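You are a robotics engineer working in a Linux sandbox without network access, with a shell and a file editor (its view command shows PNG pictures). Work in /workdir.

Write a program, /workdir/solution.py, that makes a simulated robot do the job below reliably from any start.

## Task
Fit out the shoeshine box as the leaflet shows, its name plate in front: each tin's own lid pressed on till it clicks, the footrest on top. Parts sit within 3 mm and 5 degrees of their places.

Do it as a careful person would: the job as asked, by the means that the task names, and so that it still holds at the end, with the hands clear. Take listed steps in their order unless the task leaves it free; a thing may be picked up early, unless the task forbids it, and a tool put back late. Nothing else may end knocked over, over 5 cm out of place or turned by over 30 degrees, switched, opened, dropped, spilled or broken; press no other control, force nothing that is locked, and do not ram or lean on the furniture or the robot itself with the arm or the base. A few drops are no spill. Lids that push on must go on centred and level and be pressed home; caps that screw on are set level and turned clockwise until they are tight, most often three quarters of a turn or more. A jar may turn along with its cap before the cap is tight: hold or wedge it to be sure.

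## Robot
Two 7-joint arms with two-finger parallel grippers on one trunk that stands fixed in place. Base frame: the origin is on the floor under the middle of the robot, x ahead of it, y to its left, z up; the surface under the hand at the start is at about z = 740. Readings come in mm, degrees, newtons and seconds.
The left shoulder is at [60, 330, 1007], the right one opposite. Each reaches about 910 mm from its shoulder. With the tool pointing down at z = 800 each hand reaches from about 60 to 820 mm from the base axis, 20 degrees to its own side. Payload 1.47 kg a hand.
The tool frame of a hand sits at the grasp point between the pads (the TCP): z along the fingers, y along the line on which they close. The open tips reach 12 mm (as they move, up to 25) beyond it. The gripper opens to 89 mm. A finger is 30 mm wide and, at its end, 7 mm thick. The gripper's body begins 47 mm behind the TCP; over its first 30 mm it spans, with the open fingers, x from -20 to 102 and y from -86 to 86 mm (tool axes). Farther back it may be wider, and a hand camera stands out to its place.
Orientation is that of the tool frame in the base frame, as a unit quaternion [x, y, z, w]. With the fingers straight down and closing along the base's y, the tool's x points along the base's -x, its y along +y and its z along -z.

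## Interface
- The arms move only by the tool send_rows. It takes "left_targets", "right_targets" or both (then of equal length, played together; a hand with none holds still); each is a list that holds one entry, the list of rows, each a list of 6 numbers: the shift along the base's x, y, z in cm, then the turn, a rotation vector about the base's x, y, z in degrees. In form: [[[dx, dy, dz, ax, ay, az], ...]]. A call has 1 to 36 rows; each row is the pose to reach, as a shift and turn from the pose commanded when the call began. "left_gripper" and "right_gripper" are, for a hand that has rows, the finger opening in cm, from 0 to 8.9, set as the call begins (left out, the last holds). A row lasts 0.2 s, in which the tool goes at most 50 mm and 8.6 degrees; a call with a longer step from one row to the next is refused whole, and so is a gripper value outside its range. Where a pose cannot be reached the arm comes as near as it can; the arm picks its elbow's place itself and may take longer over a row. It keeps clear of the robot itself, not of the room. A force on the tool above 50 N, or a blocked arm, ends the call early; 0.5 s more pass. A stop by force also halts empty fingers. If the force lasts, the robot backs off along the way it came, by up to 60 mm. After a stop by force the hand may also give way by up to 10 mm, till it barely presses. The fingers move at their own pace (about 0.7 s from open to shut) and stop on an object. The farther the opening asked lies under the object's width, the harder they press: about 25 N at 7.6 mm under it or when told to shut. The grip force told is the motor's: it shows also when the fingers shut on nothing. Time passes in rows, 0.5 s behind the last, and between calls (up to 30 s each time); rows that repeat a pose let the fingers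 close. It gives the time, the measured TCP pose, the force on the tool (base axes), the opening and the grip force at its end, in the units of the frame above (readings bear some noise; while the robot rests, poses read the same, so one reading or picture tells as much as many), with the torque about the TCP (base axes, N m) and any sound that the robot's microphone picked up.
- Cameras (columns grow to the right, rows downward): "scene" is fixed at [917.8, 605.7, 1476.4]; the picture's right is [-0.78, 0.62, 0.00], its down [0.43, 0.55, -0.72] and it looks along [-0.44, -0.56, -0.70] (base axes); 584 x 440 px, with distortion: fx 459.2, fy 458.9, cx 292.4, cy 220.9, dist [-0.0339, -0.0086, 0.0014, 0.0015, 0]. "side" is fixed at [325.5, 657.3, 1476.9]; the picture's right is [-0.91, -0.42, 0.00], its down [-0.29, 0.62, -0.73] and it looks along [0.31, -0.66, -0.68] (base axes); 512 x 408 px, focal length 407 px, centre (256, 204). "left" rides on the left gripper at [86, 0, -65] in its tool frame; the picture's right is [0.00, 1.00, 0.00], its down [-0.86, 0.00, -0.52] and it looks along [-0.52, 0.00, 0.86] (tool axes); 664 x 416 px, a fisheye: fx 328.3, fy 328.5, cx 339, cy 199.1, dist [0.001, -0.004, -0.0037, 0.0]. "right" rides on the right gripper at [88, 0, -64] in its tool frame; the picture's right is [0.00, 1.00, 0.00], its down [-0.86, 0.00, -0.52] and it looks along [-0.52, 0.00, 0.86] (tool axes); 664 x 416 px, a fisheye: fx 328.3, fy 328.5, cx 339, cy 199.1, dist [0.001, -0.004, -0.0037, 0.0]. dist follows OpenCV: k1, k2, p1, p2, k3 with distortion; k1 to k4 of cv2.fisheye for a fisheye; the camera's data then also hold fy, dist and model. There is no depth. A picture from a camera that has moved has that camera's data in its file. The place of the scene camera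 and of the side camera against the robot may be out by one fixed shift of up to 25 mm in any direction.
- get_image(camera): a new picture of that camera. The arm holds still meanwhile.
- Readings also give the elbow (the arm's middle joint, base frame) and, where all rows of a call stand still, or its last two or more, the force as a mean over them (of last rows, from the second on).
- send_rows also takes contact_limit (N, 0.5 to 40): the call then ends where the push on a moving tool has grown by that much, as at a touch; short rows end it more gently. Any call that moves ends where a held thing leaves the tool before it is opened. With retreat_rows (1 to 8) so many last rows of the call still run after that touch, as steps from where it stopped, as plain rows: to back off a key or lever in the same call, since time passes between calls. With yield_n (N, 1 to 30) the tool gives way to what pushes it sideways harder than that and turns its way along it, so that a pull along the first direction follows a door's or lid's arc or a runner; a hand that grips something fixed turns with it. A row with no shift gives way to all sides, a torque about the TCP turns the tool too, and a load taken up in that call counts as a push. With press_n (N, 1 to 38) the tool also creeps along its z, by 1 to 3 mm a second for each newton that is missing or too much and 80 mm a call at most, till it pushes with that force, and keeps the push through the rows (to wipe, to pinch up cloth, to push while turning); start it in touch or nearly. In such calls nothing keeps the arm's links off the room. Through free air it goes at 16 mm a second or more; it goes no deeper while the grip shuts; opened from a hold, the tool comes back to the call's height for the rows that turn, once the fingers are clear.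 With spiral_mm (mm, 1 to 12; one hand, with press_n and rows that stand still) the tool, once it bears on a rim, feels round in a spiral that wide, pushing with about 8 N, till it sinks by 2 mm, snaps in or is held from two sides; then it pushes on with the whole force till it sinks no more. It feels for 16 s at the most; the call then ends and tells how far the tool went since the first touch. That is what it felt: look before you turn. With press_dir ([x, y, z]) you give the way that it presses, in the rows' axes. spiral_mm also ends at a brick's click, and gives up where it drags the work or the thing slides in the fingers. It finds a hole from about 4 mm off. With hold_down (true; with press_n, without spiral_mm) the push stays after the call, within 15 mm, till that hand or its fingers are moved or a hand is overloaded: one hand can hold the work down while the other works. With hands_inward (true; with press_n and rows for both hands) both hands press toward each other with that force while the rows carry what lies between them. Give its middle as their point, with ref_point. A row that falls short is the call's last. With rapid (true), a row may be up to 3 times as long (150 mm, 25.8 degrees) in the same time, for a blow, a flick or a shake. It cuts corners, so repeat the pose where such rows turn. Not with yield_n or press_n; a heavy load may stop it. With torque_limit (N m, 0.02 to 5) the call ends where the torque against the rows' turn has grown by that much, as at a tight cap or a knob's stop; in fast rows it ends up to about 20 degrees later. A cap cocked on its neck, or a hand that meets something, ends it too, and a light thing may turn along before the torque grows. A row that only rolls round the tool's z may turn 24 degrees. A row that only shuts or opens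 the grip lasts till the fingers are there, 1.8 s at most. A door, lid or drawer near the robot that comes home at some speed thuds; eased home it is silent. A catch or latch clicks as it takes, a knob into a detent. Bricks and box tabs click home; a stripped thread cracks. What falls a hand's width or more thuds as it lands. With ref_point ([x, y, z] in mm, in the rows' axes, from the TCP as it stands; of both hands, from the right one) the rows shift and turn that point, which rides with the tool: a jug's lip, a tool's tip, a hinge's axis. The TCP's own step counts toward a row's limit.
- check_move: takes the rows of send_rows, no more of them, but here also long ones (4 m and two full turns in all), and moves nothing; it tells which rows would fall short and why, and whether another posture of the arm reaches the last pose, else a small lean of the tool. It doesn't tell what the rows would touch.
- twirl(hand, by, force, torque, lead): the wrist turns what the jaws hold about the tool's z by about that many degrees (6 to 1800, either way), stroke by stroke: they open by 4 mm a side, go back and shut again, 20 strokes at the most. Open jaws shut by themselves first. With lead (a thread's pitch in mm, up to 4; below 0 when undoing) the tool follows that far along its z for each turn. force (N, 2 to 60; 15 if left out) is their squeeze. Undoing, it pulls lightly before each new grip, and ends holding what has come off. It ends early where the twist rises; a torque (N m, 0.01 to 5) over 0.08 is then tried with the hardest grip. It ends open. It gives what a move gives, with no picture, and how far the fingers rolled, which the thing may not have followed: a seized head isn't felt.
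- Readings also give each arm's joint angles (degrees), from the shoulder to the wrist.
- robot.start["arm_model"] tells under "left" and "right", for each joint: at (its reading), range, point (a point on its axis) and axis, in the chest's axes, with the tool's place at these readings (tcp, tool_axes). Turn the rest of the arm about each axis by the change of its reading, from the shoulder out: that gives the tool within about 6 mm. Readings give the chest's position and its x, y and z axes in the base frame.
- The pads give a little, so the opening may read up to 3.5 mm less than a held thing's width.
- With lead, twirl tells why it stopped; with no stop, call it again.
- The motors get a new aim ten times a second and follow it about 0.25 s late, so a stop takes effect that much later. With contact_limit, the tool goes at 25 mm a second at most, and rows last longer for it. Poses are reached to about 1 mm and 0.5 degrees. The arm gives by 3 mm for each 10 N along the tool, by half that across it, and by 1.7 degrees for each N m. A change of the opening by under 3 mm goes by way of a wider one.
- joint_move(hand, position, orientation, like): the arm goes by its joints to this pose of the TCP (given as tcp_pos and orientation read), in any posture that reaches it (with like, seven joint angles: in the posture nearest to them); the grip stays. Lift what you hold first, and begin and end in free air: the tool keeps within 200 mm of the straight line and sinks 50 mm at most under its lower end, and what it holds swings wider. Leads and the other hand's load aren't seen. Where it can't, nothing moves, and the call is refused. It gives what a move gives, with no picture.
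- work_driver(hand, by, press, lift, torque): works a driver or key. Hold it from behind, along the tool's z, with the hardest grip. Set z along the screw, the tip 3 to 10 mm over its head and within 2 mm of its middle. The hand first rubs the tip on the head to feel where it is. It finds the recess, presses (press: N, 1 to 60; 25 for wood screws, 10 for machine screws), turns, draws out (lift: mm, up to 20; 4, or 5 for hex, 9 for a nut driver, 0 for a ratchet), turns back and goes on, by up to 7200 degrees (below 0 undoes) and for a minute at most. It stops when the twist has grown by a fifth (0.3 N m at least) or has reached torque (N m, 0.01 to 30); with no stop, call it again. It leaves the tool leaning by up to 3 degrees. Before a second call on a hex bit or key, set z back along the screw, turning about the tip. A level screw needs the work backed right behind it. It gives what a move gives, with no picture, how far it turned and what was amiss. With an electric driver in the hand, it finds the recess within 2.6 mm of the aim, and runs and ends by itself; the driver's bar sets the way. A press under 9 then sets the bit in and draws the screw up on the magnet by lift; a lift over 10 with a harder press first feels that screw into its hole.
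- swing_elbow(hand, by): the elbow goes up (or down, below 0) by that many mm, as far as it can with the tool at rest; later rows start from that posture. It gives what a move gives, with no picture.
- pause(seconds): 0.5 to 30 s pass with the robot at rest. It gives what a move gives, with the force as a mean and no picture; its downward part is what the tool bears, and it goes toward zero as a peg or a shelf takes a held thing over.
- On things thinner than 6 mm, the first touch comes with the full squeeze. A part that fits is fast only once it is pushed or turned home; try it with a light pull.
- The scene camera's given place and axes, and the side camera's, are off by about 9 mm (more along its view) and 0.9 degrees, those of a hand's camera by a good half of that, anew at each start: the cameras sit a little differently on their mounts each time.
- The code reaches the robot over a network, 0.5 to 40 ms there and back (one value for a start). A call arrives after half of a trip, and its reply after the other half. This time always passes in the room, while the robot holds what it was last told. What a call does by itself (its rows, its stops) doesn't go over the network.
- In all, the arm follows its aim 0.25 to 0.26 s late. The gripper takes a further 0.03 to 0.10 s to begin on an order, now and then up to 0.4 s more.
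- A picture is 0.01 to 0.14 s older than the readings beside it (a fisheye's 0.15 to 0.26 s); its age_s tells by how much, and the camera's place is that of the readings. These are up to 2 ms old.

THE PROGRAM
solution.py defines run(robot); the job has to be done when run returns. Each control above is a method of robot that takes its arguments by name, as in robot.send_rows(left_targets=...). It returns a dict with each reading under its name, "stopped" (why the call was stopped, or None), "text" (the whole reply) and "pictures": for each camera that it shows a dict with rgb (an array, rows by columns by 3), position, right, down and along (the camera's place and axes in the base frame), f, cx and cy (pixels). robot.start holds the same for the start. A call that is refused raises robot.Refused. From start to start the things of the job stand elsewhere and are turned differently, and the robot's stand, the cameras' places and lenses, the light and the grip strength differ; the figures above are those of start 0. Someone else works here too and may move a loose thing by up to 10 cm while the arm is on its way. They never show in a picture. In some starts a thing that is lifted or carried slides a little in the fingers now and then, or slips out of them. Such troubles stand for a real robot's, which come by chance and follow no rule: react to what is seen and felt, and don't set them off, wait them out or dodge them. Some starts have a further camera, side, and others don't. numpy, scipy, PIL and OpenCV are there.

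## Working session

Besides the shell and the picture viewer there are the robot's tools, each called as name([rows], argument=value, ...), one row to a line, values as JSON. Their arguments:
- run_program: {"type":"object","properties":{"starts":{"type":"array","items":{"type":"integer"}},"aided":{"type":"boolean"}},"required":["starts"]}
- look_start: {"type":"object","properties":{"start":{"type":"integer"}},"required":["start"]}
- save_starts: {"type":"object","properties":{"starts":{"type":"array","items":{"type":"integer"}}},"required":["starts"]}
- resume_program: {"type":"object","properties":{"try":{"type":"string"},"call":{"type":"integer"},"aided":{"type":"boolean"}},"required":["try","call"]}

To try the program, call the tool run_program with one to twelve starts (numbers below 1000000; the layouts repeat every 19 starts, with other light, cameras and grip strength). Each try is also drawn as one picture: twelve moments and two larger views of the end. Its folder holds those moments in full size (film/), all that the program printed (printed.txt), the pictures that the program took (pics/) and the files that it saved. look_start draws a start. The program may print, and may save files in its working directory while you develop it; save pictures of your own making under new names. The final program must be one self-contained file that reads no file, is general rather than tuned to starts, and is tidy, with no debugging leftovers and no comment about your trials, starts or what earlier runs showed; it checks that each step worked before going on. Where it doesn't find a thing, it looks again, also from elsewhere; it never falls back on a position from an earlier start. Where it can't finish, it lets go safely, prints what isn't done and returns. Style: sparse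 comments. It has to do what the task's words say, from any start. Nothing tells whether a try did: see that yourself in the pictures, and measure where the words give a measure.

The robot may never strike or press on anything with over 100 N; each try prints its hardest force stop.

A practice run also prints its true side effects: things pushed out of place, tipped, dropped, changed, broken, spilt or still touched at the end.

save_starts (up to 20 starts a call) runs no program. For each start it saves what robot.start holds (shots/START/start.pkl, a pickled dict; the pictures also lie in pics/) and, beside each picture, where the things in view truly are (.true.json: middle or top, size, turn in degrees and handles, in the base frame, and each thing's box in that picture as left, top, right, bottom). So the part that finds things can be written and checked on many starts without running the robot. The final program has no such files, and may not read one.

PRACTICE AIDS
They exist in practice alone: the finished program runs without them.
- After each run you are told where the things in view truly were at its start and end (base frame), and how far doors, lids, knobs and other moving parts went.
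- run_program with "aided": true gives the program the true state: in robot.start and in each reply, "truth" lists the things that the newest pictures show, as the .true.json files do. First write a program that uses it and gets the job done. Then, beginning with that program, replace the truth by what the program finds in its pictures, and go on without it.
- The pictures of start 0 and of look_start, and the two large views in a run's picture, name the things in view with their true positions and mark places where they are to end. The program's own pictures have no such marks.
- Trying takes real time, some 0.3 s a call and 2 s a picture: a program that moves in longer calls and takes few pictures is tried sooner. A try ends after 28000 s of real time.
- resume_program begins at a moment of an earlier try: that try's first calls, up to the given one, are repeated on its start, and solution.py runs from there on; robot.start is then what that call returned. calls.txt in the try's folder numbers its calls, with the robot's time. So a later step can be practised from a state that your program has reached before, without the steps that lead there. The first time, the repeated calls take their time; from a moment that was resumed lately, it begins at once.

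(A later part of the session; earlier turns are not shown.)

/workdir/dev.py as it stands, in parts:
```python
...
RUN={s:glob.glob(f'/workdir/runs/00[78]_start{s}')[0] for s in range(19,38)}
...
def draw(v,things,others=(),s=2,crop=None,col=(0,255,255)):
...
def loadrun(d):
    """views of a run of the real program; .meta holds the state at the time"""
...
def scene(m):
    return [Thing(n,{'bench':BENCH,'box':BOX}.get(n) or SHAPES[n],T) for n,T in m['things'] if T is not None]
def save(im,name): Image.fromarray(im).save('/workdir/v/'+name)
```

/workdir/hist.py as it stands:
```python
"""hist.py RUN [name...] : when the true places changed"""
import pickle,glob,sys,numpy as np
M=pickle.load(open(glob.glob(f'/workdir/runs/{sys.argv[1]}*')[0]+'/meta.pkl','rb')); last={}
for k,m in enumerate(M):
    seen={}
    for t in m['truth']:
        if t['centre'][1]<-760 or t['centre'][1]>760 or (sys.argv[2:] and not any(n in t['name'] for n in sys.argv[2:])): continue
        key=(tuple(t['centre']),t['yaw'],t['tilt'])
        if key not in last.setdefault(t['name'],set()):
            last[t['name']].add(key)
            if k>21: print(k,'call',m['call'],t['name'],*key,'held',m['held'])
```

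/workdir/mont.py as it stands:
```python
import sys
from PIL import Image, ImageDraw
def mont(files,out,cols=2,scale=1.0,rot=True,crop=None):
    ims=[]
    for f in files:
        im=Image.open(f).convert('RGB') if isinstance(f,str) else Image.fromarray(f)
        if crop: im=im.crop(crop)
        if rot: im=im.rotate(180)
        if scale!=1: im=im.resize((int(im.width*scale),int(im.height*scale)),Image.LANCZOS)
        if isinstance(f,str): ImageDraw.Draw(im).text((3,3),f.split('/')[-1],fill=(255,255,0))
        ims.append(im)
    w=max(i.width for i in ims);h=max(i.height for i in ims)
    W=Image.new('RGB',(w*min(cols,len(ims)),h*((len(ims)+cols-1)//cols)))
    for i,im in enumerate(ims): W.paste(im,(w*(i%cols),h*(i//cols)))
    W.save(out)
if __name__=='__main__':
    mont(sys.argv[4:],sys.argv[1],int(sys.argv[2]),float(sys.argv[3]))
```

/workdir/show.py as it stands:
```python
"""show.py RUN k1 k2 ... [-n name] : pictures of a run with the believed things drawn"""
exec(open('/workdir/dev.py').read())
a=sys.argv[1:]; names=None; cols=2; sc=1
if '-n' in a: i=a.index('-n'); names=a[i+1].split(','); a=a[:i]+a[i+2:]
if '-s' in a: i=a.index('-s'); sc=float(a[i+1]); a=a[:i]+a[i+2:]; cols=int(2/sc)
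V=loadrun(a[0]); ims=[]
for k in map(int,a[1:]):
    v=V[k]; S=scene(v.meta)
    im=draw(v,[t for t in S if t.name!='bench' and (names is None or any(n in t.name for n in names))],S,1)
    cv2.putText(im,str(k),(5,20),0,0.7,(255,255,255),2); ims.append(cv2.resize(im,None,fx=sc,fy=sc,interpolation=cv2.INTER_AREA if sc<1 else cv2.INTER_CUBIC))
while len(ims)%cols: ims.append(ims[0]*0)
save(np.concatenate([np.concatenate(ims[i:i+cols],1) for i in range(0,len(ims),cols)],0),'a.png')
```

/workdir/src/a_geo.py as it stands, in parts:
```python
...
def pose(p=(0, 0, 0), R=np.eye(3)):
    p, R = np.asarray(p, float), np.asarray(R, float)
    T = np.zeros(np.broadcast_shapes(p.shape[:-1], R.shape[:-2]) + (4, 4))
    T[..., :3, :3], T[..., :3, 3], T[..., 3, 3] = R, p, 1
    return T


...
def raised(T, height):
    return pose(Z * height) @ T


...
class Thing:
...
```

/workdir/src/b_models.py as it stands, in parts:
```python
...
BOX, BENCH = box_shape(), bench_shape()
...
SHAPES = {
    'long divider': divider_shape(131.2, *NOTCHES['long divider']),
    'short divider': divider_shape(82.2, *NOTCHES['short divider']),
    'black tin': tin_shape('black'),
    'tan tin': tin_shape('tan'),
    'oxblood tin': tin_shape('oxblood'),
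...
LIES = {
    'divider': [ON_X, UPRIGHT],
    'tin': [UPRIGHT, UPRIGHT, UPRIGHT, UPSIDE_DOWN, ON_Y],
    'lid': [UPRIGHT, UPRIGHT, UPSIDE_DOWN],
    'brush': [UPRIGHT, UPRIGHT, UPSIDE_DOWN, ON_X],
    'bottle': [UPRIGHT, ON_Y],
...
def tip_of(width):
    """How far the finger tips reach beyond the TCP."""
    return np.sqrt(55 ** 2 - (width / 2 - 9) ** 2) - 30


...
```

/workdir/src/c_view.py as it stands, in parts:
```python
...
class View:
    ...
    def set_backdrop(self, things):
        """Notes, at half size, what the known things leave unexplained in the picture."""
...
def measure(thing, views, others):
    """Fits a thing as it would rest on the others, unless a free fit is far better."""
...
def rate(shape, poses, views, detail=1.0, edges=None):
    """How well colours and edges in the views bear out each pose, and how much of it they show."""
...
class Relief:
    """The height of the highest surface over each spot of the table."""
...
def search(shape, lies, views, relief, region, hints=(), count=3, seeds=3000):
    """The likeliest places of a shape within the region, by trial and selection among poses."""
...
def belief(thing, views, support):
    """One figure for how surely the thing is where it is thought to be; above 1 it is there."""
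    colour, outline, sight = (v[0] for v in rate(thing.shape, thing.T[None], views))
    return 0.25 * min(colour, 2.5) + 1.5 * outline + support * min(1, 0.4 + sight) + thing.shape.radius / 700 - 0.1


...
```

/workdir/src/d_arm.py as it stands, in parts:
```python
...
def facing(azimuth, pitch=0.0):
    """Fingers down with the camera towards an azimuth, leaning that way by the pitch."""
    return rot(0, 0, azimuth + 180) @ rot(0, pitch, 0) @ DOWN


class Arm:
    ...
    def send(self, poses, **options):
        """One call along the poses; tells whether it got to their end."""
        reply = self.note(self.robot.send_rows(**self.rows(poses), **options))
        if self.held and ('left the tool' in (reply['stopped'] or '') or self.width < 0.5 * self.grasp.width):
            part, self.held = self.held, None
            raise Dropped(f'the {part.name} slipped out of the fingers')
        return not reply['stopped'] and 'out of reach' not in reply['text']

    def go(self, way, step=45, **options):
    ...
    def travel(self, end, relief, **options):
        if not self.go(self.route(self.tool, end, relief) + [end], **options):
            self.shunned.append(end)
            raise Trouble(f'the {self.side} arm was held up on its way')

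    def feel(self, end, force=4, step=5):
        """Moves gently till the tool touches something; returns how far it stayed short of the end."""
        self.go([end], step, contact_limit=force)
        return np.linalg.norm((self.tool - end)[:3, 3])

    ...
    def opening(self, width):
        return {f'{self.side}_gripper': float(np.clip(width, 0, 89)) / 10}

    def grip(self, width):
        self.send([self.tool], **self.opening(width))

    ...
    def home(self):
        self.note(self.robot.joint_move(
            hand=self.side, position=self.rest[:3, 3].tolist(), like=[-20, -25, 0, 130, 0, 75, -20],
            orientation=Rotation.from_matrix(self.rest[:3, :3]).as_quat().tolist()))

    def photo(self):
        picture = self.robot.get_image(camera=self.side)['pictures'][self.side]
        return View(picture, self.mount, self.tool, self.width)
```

View /workdir/v/a.png

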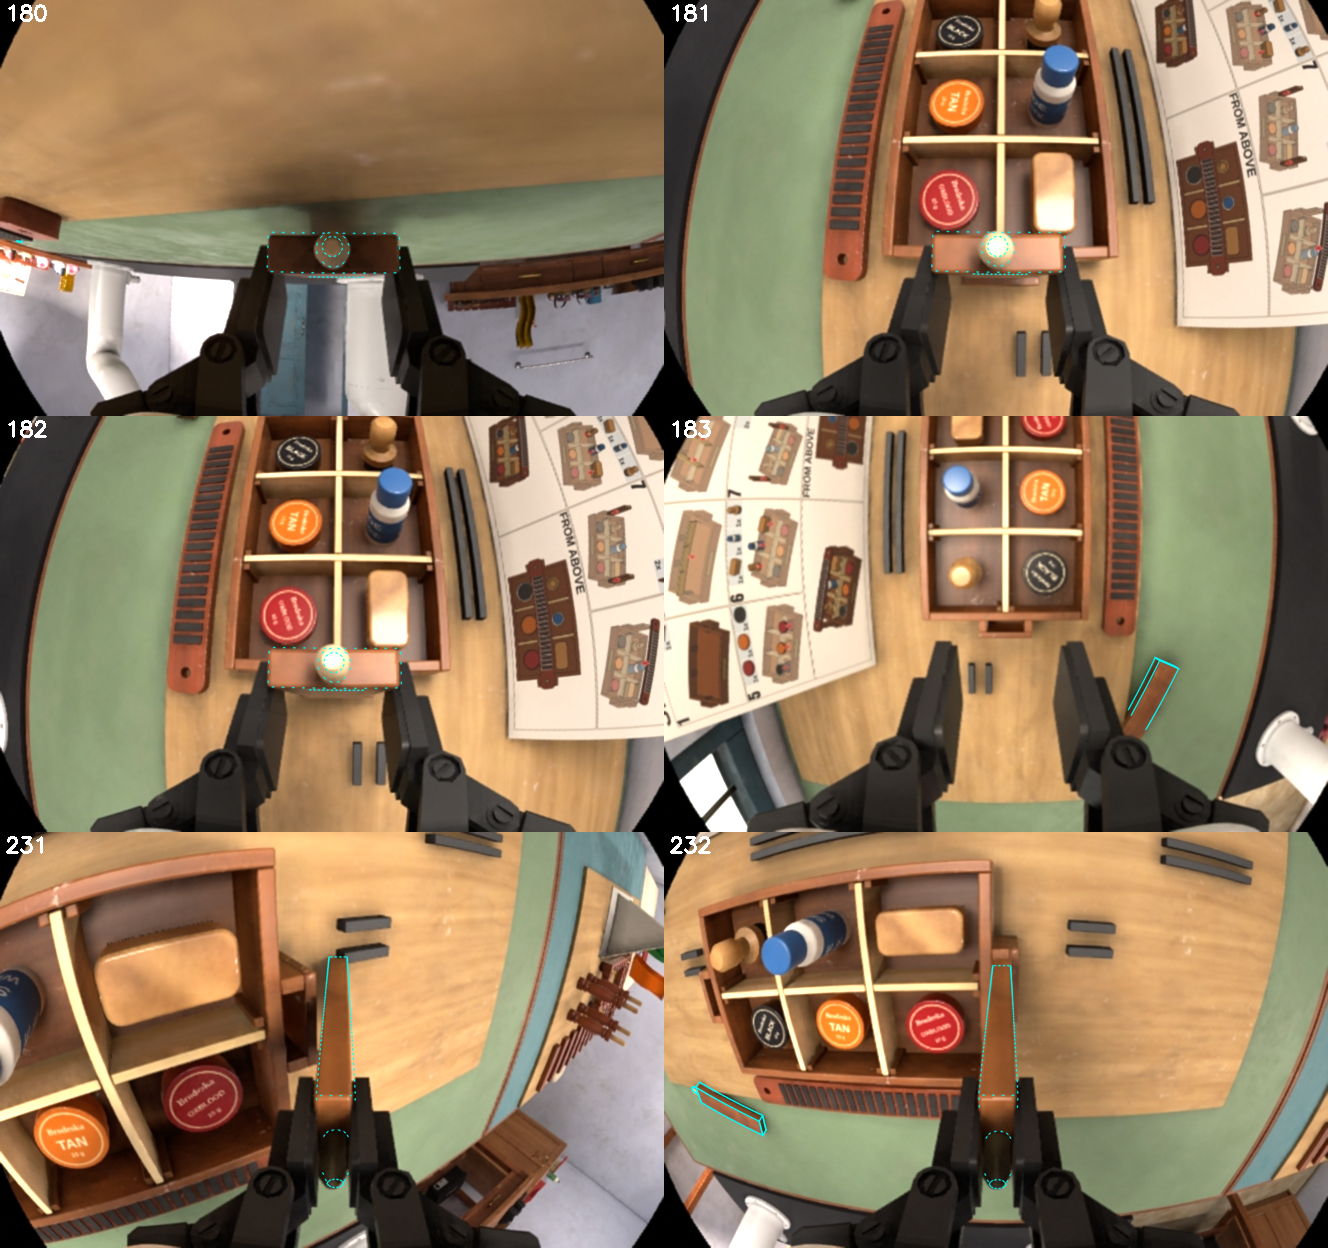

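```bash
cd /workdir
head -30 runs/013_start60/log.txt | cut -c1-150; grep -n "MISSING short\|found short" runs/013_start60/log.txt; sed -n 143,152p runs/013_start60/calls.txt
```

```text
calibrate 0.70 [616.1 -66.4 749. ] err [ 0.1  0.6 -0. ] tilt 0.0/0 yaw 0.0 [array([-1.6,  5.5,  3.9, -0.7,  0.2, -0.3]), array([ 1.2, -0.2, -6.3,  0.2
  found long divider 1.64 [751. -66. 769.] err [ 0.2  0.5 -0. ] tilt 0.0/0 yaw 0.0
  found short divider 1.48 [731. 270. 769.] err [ 0.5  2.  -0. ] tilt 0.0/0 yaw -0.0
  found short divider 1.00 [520. -50. 771.] err [-210.9 -318.4    1.6] tilt 11.3/0 yaw -0.0
  found black tin 1.74 [503. 368. 759.] err [0.3 1.2 0.1] tilt 0.0/0
  found tan tin 1.87 [490. 245. 759.] err [0.2 0.9 0.1] tilt 0.0/0
  found oxblood tin 1.89 [501. 155. 759.] err [0.  0.8 0.1] tilt 0.0/0
  found black lid 1.86 [ 501. -370.  754.] err [-0.1  0.4 -0. ] tilt 0.0/0
  found tan lid 1.80 [ 501. -288.  754.] err [ 0.2  0.3 -0. ] tilt 0.0/0
  found oxblood lid 1.86 [ 501. -452.  754.] err [-0.   0.4 -0. ] tilt 0.0/0
  found brush 1.29 [ 644. -439.  770.] err [-0.3 -0.2  0.2] tilt 1.4/0 yaw -0.1
  found dauber 1.27 [778. 260. 784.] err [0.5 1.1 0.7] tilt 0.0/0
  found bottle 1.40 [285. 186. 786.] err [-0.3  1.2  0. ] tilt 0.0/0
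  found post 1.97 [415. 217. 752.] err [ 0.5  0.9 -0.4] tilt 87.4/87
  found post 1.96 [ 386. -372.  751.] err [-0.4  0.   0.2] tilt 86.4/86
  found footrest 2.09 [471. -66. 757.] err [-0.   0.7 -0. ] tilt 0.0/0 yaw -0.0
== long divider aside=False pic 22 call 55 t 282
 confirm True belief 1.53 support 0.75 err [ 0.1  0.6 -0. ] tilt 0.0/0 yaw -0.0 pic 23
   check_move 'every row is in reach'
 plan right cost 0.5 w 6 gap 7.0 at [ 0.  71.  51.3] tilt 12>12 wrist [ 19.  66. -84.] [150.  44. -88.] goal
  gripped 6.0 hover support 0.85 J [ -6.  68.  41.  50. -28.  68. -68.] call 67
  hold prior err [-0.4 -0.3  0.7] tilt 0.2/1 yaw -0.0 pic 25
  hold prior err [ 0.2 -0.1  0.4] tilt 0.0/0 yaw 0.0 pic 26
  box 0.70 moved [-0.  -0.7] err [ 0.1 -0.1 -0. ] tilt 0.0/0 yaw -0.2
  lowered True [0.3 0.5 0.3] calls 3 J [-26.  44.  49. 101. -27.  47. -58.]
  box 0.71 moved [0.2 0.2] err [ 0.2  0.1 -0. ] tilt 0.0/0 yaw -0.0
 seat True support 0.74 0.78 off [0.2 0. ] err [ 0.4  0.2 -0. ] tilt 0.0/0 yaw -0.0 pic 28
== short divider aside=False pic 29 call 83 t 344
 confirm False belief 0.65 support 0.27 err [-210.9 -318.4    1.6] tilt 11.3/0 yaw -0.0 pic 30
 LOST short divider last fit 0.13 pic 30 call 88
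3:  found short divider 1.48 [731. 270. 769.] err [ 0.5  2.  -0. ] tilt 0.0/0 yaw -0.0
4:  found short divider 1.00 [520. -50. 771.] err [-210.9 -318.4    1.6] tilt 11.3/0 yaw -0.0
31:  MISSING short divider
32:  found short divider 1.42 [ 731. -402.  769.] err [ 0.   0.2 -0. ] tilt 0.0/0 yaw -0.0
143 305.7 s get_image
144 306.4 s check_move
145 306.4 s check_move
146 309.0 s send_rows
147 309.0 s get_image
148 311.3 s send_rows
149 312.6 s send_rows
150 315.0 s send_rows
151 315.0 s get_image
152 319.5 s send_rows
```

```bash
cd /workdir; cat > t16.py <<'EOF'
exec(open('/workdir/dev.py').read())
V=loadrun('013_start60'); W=[V[k] for k in range(22)]
S=scene(V[22].meta); known=S[:2]; B=known[0].T
for v in W: v.set_backdrop(known)
relief=Relief(known)
region=lambda p:(abs(p[:,1]-B[1,3])<585)&(p[:,0]>B[0,3]-440)&(p[:,0]<B[0,3]+330)
rails=[B @ pose((x, y, 0)) for x, y in ((135, 0), (115, 335), (115, -335))]
sh=SHAPES['short divider']
print(rate(sh,np.array(rails),W,0.3),rate(sh,np.array(rails),W,1))
for T in search(sh,LIES['divider'],W,relief,region,rails,count=6):
    t=Thing('short divider',sh,T); c=t.centre; r=rate(sh,T[None],W); s=measure(t,W,known); print(c,np.ravel(r),t.centre,round(s,2),round(belief(t,W,s),2))
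ims=[draw(v,[],S,2,((524,-66,775),170)) for v in (W[k] for k in range(22)) if v.eye[0]<500 and abs(v.eye[1]+66)<300]
ims+= [draw(v,[],S,2,((731,-402,775),170)) for v in W if np.linalg.norm(v.eye-(731,-402,775))<450]
while len(ims)%4: ims.append(ims[0]*0)
save(np.concatenate([np.concatenate(ims[i:i+4],1) for i in range(0,len(ims),4)],0),'a.png')
EOF
OMP_NUM_THREADS=1 python3 t16.py
```

```text
(array([0.92, 0.7 , 0.69]), array([0., 0., 0.]), array([6.99, 5.55, 4.68])) (array([0.85, 0.59, 0.59]), array([0.27, 0.39, 0.35]), array([6.92, 5.58, 4.7 ]))
[750.71 -55.87 779.43] [0.83 0.38 7.43] [752.48 -56.14 772.12] 0.46 1.31
[749.63 -19.63 778.9 ] [0.79 0.39 7.75] [750.43 -21.42 774.82] 0.47 1.24
[752.05 -76.31 771.29] [0.84 0.37 7.14] [751.82 -75.   780.25] 0.56 1.28
[750.84 -34.   780.4 ] [0.77 0.36 7.52] [752.75 -30.72 779.96] 0.46 1.11
[731.78 269.3  770.05] [0.59 0.4  5.6 ] [731.46 269.96 768.99] 0.71 1.48
[746.19 -12.72 795.22] [0.69 0.38 8.07] [747.21 -13.28 792.29] 0.4 1.17
```

View /workdir/v/a.png

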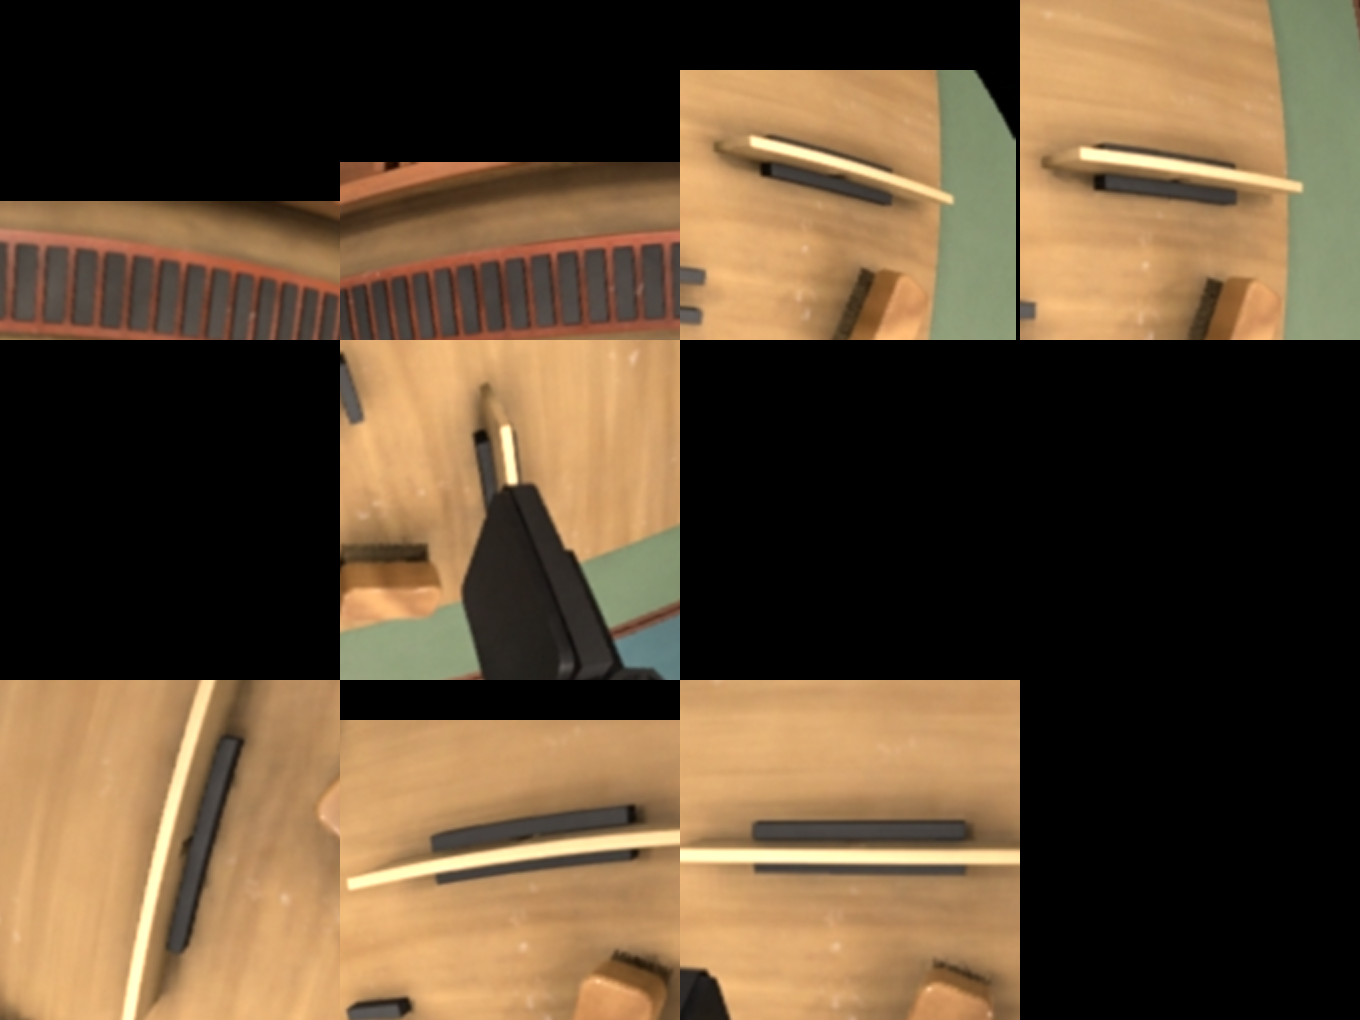

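```bash
cd /workdir; cat > solution.py <<'EOF'
def run(robot):
    print(robot.start['text'])
    print(robot.start['stopped'])
EOF
grep -n "TROUBLE the fingers" runs/013_start60/log.txt; sed -n 284,288p runs/013_start60/calls.txt
```

```text
35: TROUBLE the fingers met something beside the short divider call 149 pic 54
78: TROUBLE the fingers met something beside the oxblood tin call 287 pic 85
179: TROUBLE the fingers met something beside the bottle call 590 pic 166
184: TROUBLE the fingers met something beside the bottle call 601 pic 169
223: TROUBLE the fingers met something beside the post call 779 pic 227
284 526.6 s send_rows
285 526.6 s get_image
286 529.1 s send_rows
287 530.4 s send_rows
288 535.1 s send_rows
```

resume_program(try="runs/013_start60", call=148)

```text
start 60: the program ran to its end; ended at 312 s after 0 calls; force stops 0; side effects: none; picture: runs/014_start60/film.png
truly, at the start (base frame, mm): long divider middle [751.0, -67.0, 769.0], turned -90.0 degrees; short divider middle [731.0, 268.0, 769.0], turned -90.0 degrees; footrest post middle [415.0, 216.0, 752.0], turned 157.0 degrees; short divider middle [731.0, -402.0, 769.0], turned -90.0 degrees; footrest post middle [386.0, -372.0, 751.0], turned 71.0 degrees; footrest middle [471.0, -67.0, 757.0], turned -90.0 degrees; small black polish tin middle [503.0, 367.0, 759.0], turned -152.0 degrees; small tan polish tin middle [490.0, 244.0, 759.0], turned -30.0 degrees; small oxblood polish tin middle [501.0, 154.0, 759.0], turned -90.0 degrees; wax dauber middle [778.0, 259.0, 783.0], turned 64.0 degrees; shoe white bottle middle [285.0, 185.0, 786.0], turned -98.0 degrees; small buffing brush middle [644.0, -439.0, 770.0], turned 158.0 degrees; small black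 polish lid middle [501.0, -370.0, 754.0], turned -90.0 degrees; small tan polish lid middle [501.0, -288.0, 754.0], turned -90.0 degrees; small oxblood polish lid middle [501.0, -452.0, 754.0], turned -90.0 degrees; shoeshine box middle [616.0, -67.0, 774.0], turned -90.0 degrees
truly, at the end (base frame, mm): long divider middle [617.0, -67.0, 777.0], turned -90.0 degrees; short divider middle [731.0, 268.0, 769.0], turned -90.0 degrees; footrest post middle [415.0, 216.0, 752.0], turned 157.0 degrees; short divider middle [731.0, -402.0, 769.0], turned -90.0 degrees; footrest post middle [386.0, -372.0, 751.0], turned 71.0 degrees; footrest middle [471.0, -67.0, 757.0], turned -90.0 degrees; small black polish tin middle [503.0, 367.0, 759.0], turned -152.0 degrees; small tan polish tin middle [490.0, 244.0, 759.0], turned -30.0 degrees; small oxblood polish tin middle [501.0, 154.0, 759.0], turned -90.0 degrees; wax dauber middle [778.0, 259.0, 783.0], turned 64.0 degrees; shoe white bottle middle [285.0, 185.0, 786.0], turned -98.0 degrees; small buffing brush middle [644.0, -439.0, 770.0], turned 158.0 degrees; small black polish lid middle [501.0, -370.0, 754.0], turned -90.0 degrees; small tan polish lid middle [501.0, -288.0, 754.0], turned -90.0 degrees; small oxblood polish lid middle [501.0, -452.0, 754.0], turned -90.0 degrees; shine box work board middle [711.0, -67.0, 750.0], turned -90.0 degrees
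clock: 312.1
left_tcp_pos: [380.0, 450.1, 1019.9]
left_orientation: [1.0, 0.0, 0.002, 0.001]
left_ft_force: [0.3, -0.2, -0.1]
left_moment: [-0.01, -0.01, 0.03]
left_gripper_width: 89.0
left_grip_force: 0.0
left_joint angles: [-19.6, -26.8, -0.9, 133.7, -0.2, 72.9, -20.3]
left_elbow: [-20.6, 300.9, 1291.5]
right_tcp_pos: [729.6, -448.4, 800.3]
right_orientation: [0.71, -0.705, 0.0, 0.001]
right_ft_force: [-0.7, -0.2, 0.4]
right_moment: [0.0, 0.03, 0.03]
right_gripper_width: 19.9
right_grip_force: 0.0
right_joint angles: [-13.2, 53.3, 5.4, 65.0, -4.9, 62.0, 81.9]
right_elbow: [318.7, -386.3, 1141.2]
right joints allow a turn about the tool's z of: [100.0, -280.0]
chest position: [0.1, 0.1, 1007.0]
chest axes: [[1.0, 0.0, 0.0], [0.0, 1.0, 0.0], [0.0, 0.0, 1.0]]
None
```

```bash
cd /workdir; cat src/[a-y]_*.py > solution.py; cat >> solution.py <<'EOF'

def run(robot):
    np.set_printoptions(precision=1, suppress=True, linewidth=200)
    latest = dict(robot.start); latest['arm_model'] = {s: {'point': [[60, 330 * k, 0]]} for s, k in (('left', 1), ('right', -1))}
    L, R = Arm(robot, 'left', latest), Arm(robot, 'right', latest)
    box = Thing('box', BOX, pose((616, -67, 749))); relief = Relief([Thing('bench', BENCH, box.T), box])
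    L.travel(L.rest, relief); L.home()
    for az, cell in ((0, (573, -67)), (42, (573, -67)), (-42, (573, -67)), (90, (573, -67)), (0, (573, -157))):
        for tip in (772, 786):
            tool = pose((*cell, tip + tip_of(55)), facing(az))
            R.travel(raised(tool, 45), relief, **R.opening(35))
            R.feel(tool, 4, 8); R.go([tool])
            a = R.tool[:3, 3]; R.grip(80); R.send([R.tool] * 2)
            t = robot.get_image(camera='right')['truth']
            print(az, cell, tip, a, R.tool[:3, 3], 'width', R.width, 'grip', latest['right_grip_force'], latest['right_ft_force'], [(u['centre'], u['tilt']) for u in t if u['name'] == 'shoeshine box'])
            R.grip(35); R.go([raised(tool, 45)], 12)
    R.travel(pose((480, -60, 900), facing(0)), relief, **R.opening(54))
    tool = pose((480, 60, 930), facing(-90, 70)); L.travel(tool, relief); L.photo()
    R.go([pose((480, -60, 900), facing(80))]); L.photo()
    R.go([pose((480, -60, 900), facing(90))]); L.photo()
    print(R.tool, R.width)
EOF
```

```text
(no output)
```

resume_program(try="runs/013_start57", call=149, aided=true)

```text
start 57: the program ran to its end; ended at 416 s after 92 calls; force stops 0; side effects: none; picture: runs/015_start57/film.png
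truly, at the start (base frame, mm): long divider middle [751.0, -67.0, 769.0], turned -90.0 degrees; short divider middle [731.0, 268.0, 769.0], turned -90.0 degrees; footrest post middle [600.0, 249.0, 755.0], turned -149.0 degrees; short divider middle [731.0, -402.0, 769.0], turned -90.0 degrees; footrest post middle [469.0, -549.0, 746.0], turned -85.0 degrees; footrest middle [471.0, -67.0, 757.0], turned -90.0 degrees; small black polish tin middle [518.0, 359.0, 759.0], turned 172.0 degrees; small tan polish tin middle [501.0, 236.0, 759.0], turned -90.0 degrees; small oxblood polish tin middle [501.0, 154.0, 759.0], turned -90.0 degrees; wax dauber middle [563.0, 194.0, 783.0], turned -38.0 degrees; shoe white bottle middle [828.0, 276.0, 795.0], turned 84.0 degrees; small buffing brush middle [642.0, -380.0, 770.0], turned -17.0 degrees; small black polish lid middle [520.0, -375.0, 754.0], turned -50.0 degrees; small tan polish lid middle [501.0, -288.0, 754.0], turned -90.0 degrees; small oxblood polish lid middle [501.0, -452.0, 754.0], turned -90.0 degrees; shoeshine box middle [616.0, -67.0, 774.0], turned -90.0 degrees
truly, at the end (base frame, mm): long divider middle [625.0, -69.0, 777.0], turned -90.0 degrees; short divider middle [624.0, -23.0, 777.0], turned 0.0 degrees; footrest post middle [600.0, 249.0, 755.0], turned -149.0 degrees; short divider middle [624.0, -114.0, 777.0], turned 0.0 degrees; footrest post middle [469.0, -549.0, 746.0], turned -85.0 degrees; footrest middle [471.0, -67.0, 757.0], turned -90.0 degrees; small black polish tin middle [518.0, 359.0, 759.0], turned 172.0 degrees; small tan polish tin middle [501.0, 236.0, 759.0], turned -90.0 degrees; small oxblood polish tin middle [501.0, 154.0, 759.0], turned -90.0 degrees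; wax dauber middle [563.0, 194.0, 783.0], turned -38.0 degrees; shoe white bottle middle [828.0, 276.0, 795.0], turned 84.0 degrees; small buffing brush middle [642.0, -380.0, 770.0], turned -17.0 degrees; small black polish lid middle [520.0, -375.0, 754.0], turned -50.0 degrees; small tan polish lid middle [501.0, -288.0, 754.0], turned -90.0 degrees; small oxblood polish lid middle [501.0, -452.0, 754.0], turned -90.0 degrees; shoeshine box middle [624.0, -68.0, 774.0], turned -90.0 degrees
0 (573, -67) 772 [573.1 -66.9 793.9] [573.7 -66.9 795.2] width 80.7 grip 0.2 [0.8, -0.4, 2.5] [([615.0, -67.0, 774.0], 0)]
0 (573, -67) 786 [572.9 -67.  807.3] [573.2 -66.6 811.3] width 80.6 grip 0.4 [-1.9, -0.4, 4.7] [([613.0, -68.0, 774.0], 0)]
42 (573, -67) 772 [573.1 -67.4 794.3] [572.8 -67.1 793.1] width 78.9 grip 0.0 [-2.0, -0.1, -3.6] [([615.0, -67.0, 774.0], 0)]
42 (573, -67) 786 [572.9 -67.2 807.3] [573.3 -67.6 807.1] width 78.9 grip 0.0 [-1.9, -1.6, -2.6] [([615.0, -67.0, 774.0], 0)]
-42 (573, -67) 772 [573.3 -66.8 794. ] [573.4 -67.4 792.8] width 78.7 grip 0.1 [-1.3, 0.5, -4.6] [([616.0, -67.0, 774.0], 0)]
-42 (573, -67) 786 [573.7 -66.8 807.4] [573.2 -66.9 806.7] width 78.5 grip 0.0 [-0.7, -0.1, -2.9] [([616.0, -67.0, 774.0], 0)]
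90 (573, -67) 772 [573.2 -67.1 793.5] [573.9 -66.8 795.5] width 81.4 grip 0.1 [1.9, 0.0, 2.4] [([613.0, -68.0, 774.0], 0)]
90 (573, -67) 786 [573.2 -66.2 808.2] [573.3 -66.  809. ] width 80.8 grip 0.0 [0.3, 2.1, 2.4] [([613.0, -69.0, 774.0], 0)]
0 (573, -157) 772 [ 573.5 -156.5  793.9] [ 573.6 -156.7  794.7] width 81.7 grip 0.1 [0.2, -0.7, 2.6] [([626.0, -69.0, 774.0], 0)]
0 (573, -157) 786 [ 572.4 -157.3  807.2] [ 573.1 -156.7  808.9] width 80.6 grip 0.2 [1.2, 1.5, 3.5] [([624.0, -69.0, 774.0], 0)]
[[  0.    1.   -0.  479.5]
 [  1.   -0.   -0.  -59.4]
 [ -0.    0.   -1.  899.4]
 [  0.    0.    0.    1. ]] 54.5
```

```bash
cd /workdir; ls runs/015_start57/pics/*.png | tail -14 | tr '\n' ' '; python3 - <<'EOF'
import glob
from PIL import Image
import numpy as np
P=sorted(glob.glob('/workdir/runs/015_start57/pics/*.png')); P=[p for p in P if '/000_' not in p]
L=[p for p in P if 'left' in p][-3:]; R=[p for p in P if 'right' in p][-10:]
ims=[np.array(Image.open(p).convert('RGB')) for p in L+[R[0]]]
ims=[np.clip(255*(i/255.)**0.6,0,255).astype(np.uint8) for i in ims]
Image.fromarray(np.concatenate([np.concatenate(ims[:2],1),np.concatenate(ims[2:],1)],0)).save('/workdir/v/a.png')
EOF
```

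```text
runs/015_start57/pics/178_left.png runs/015_start57/pics/188_right.png runs/015_start57/pics/196_right.png runs/015_start57/pics/205_right.png runs/015_start57/pics/213_right.png runs/015_start57/pics/222_right.png runs/015_start57/pics/231_right.png runs/015_start57/pics/240_right.png runs/015_start57/pics/249_right.png runs/015_start57/pics/257_right.png runs/015_start57/pics/266_right.png runs/015_start57/pics/272_left.png runs/015_start57/pics/275_left.png runs/015_start57/pics/277_left.png 
```

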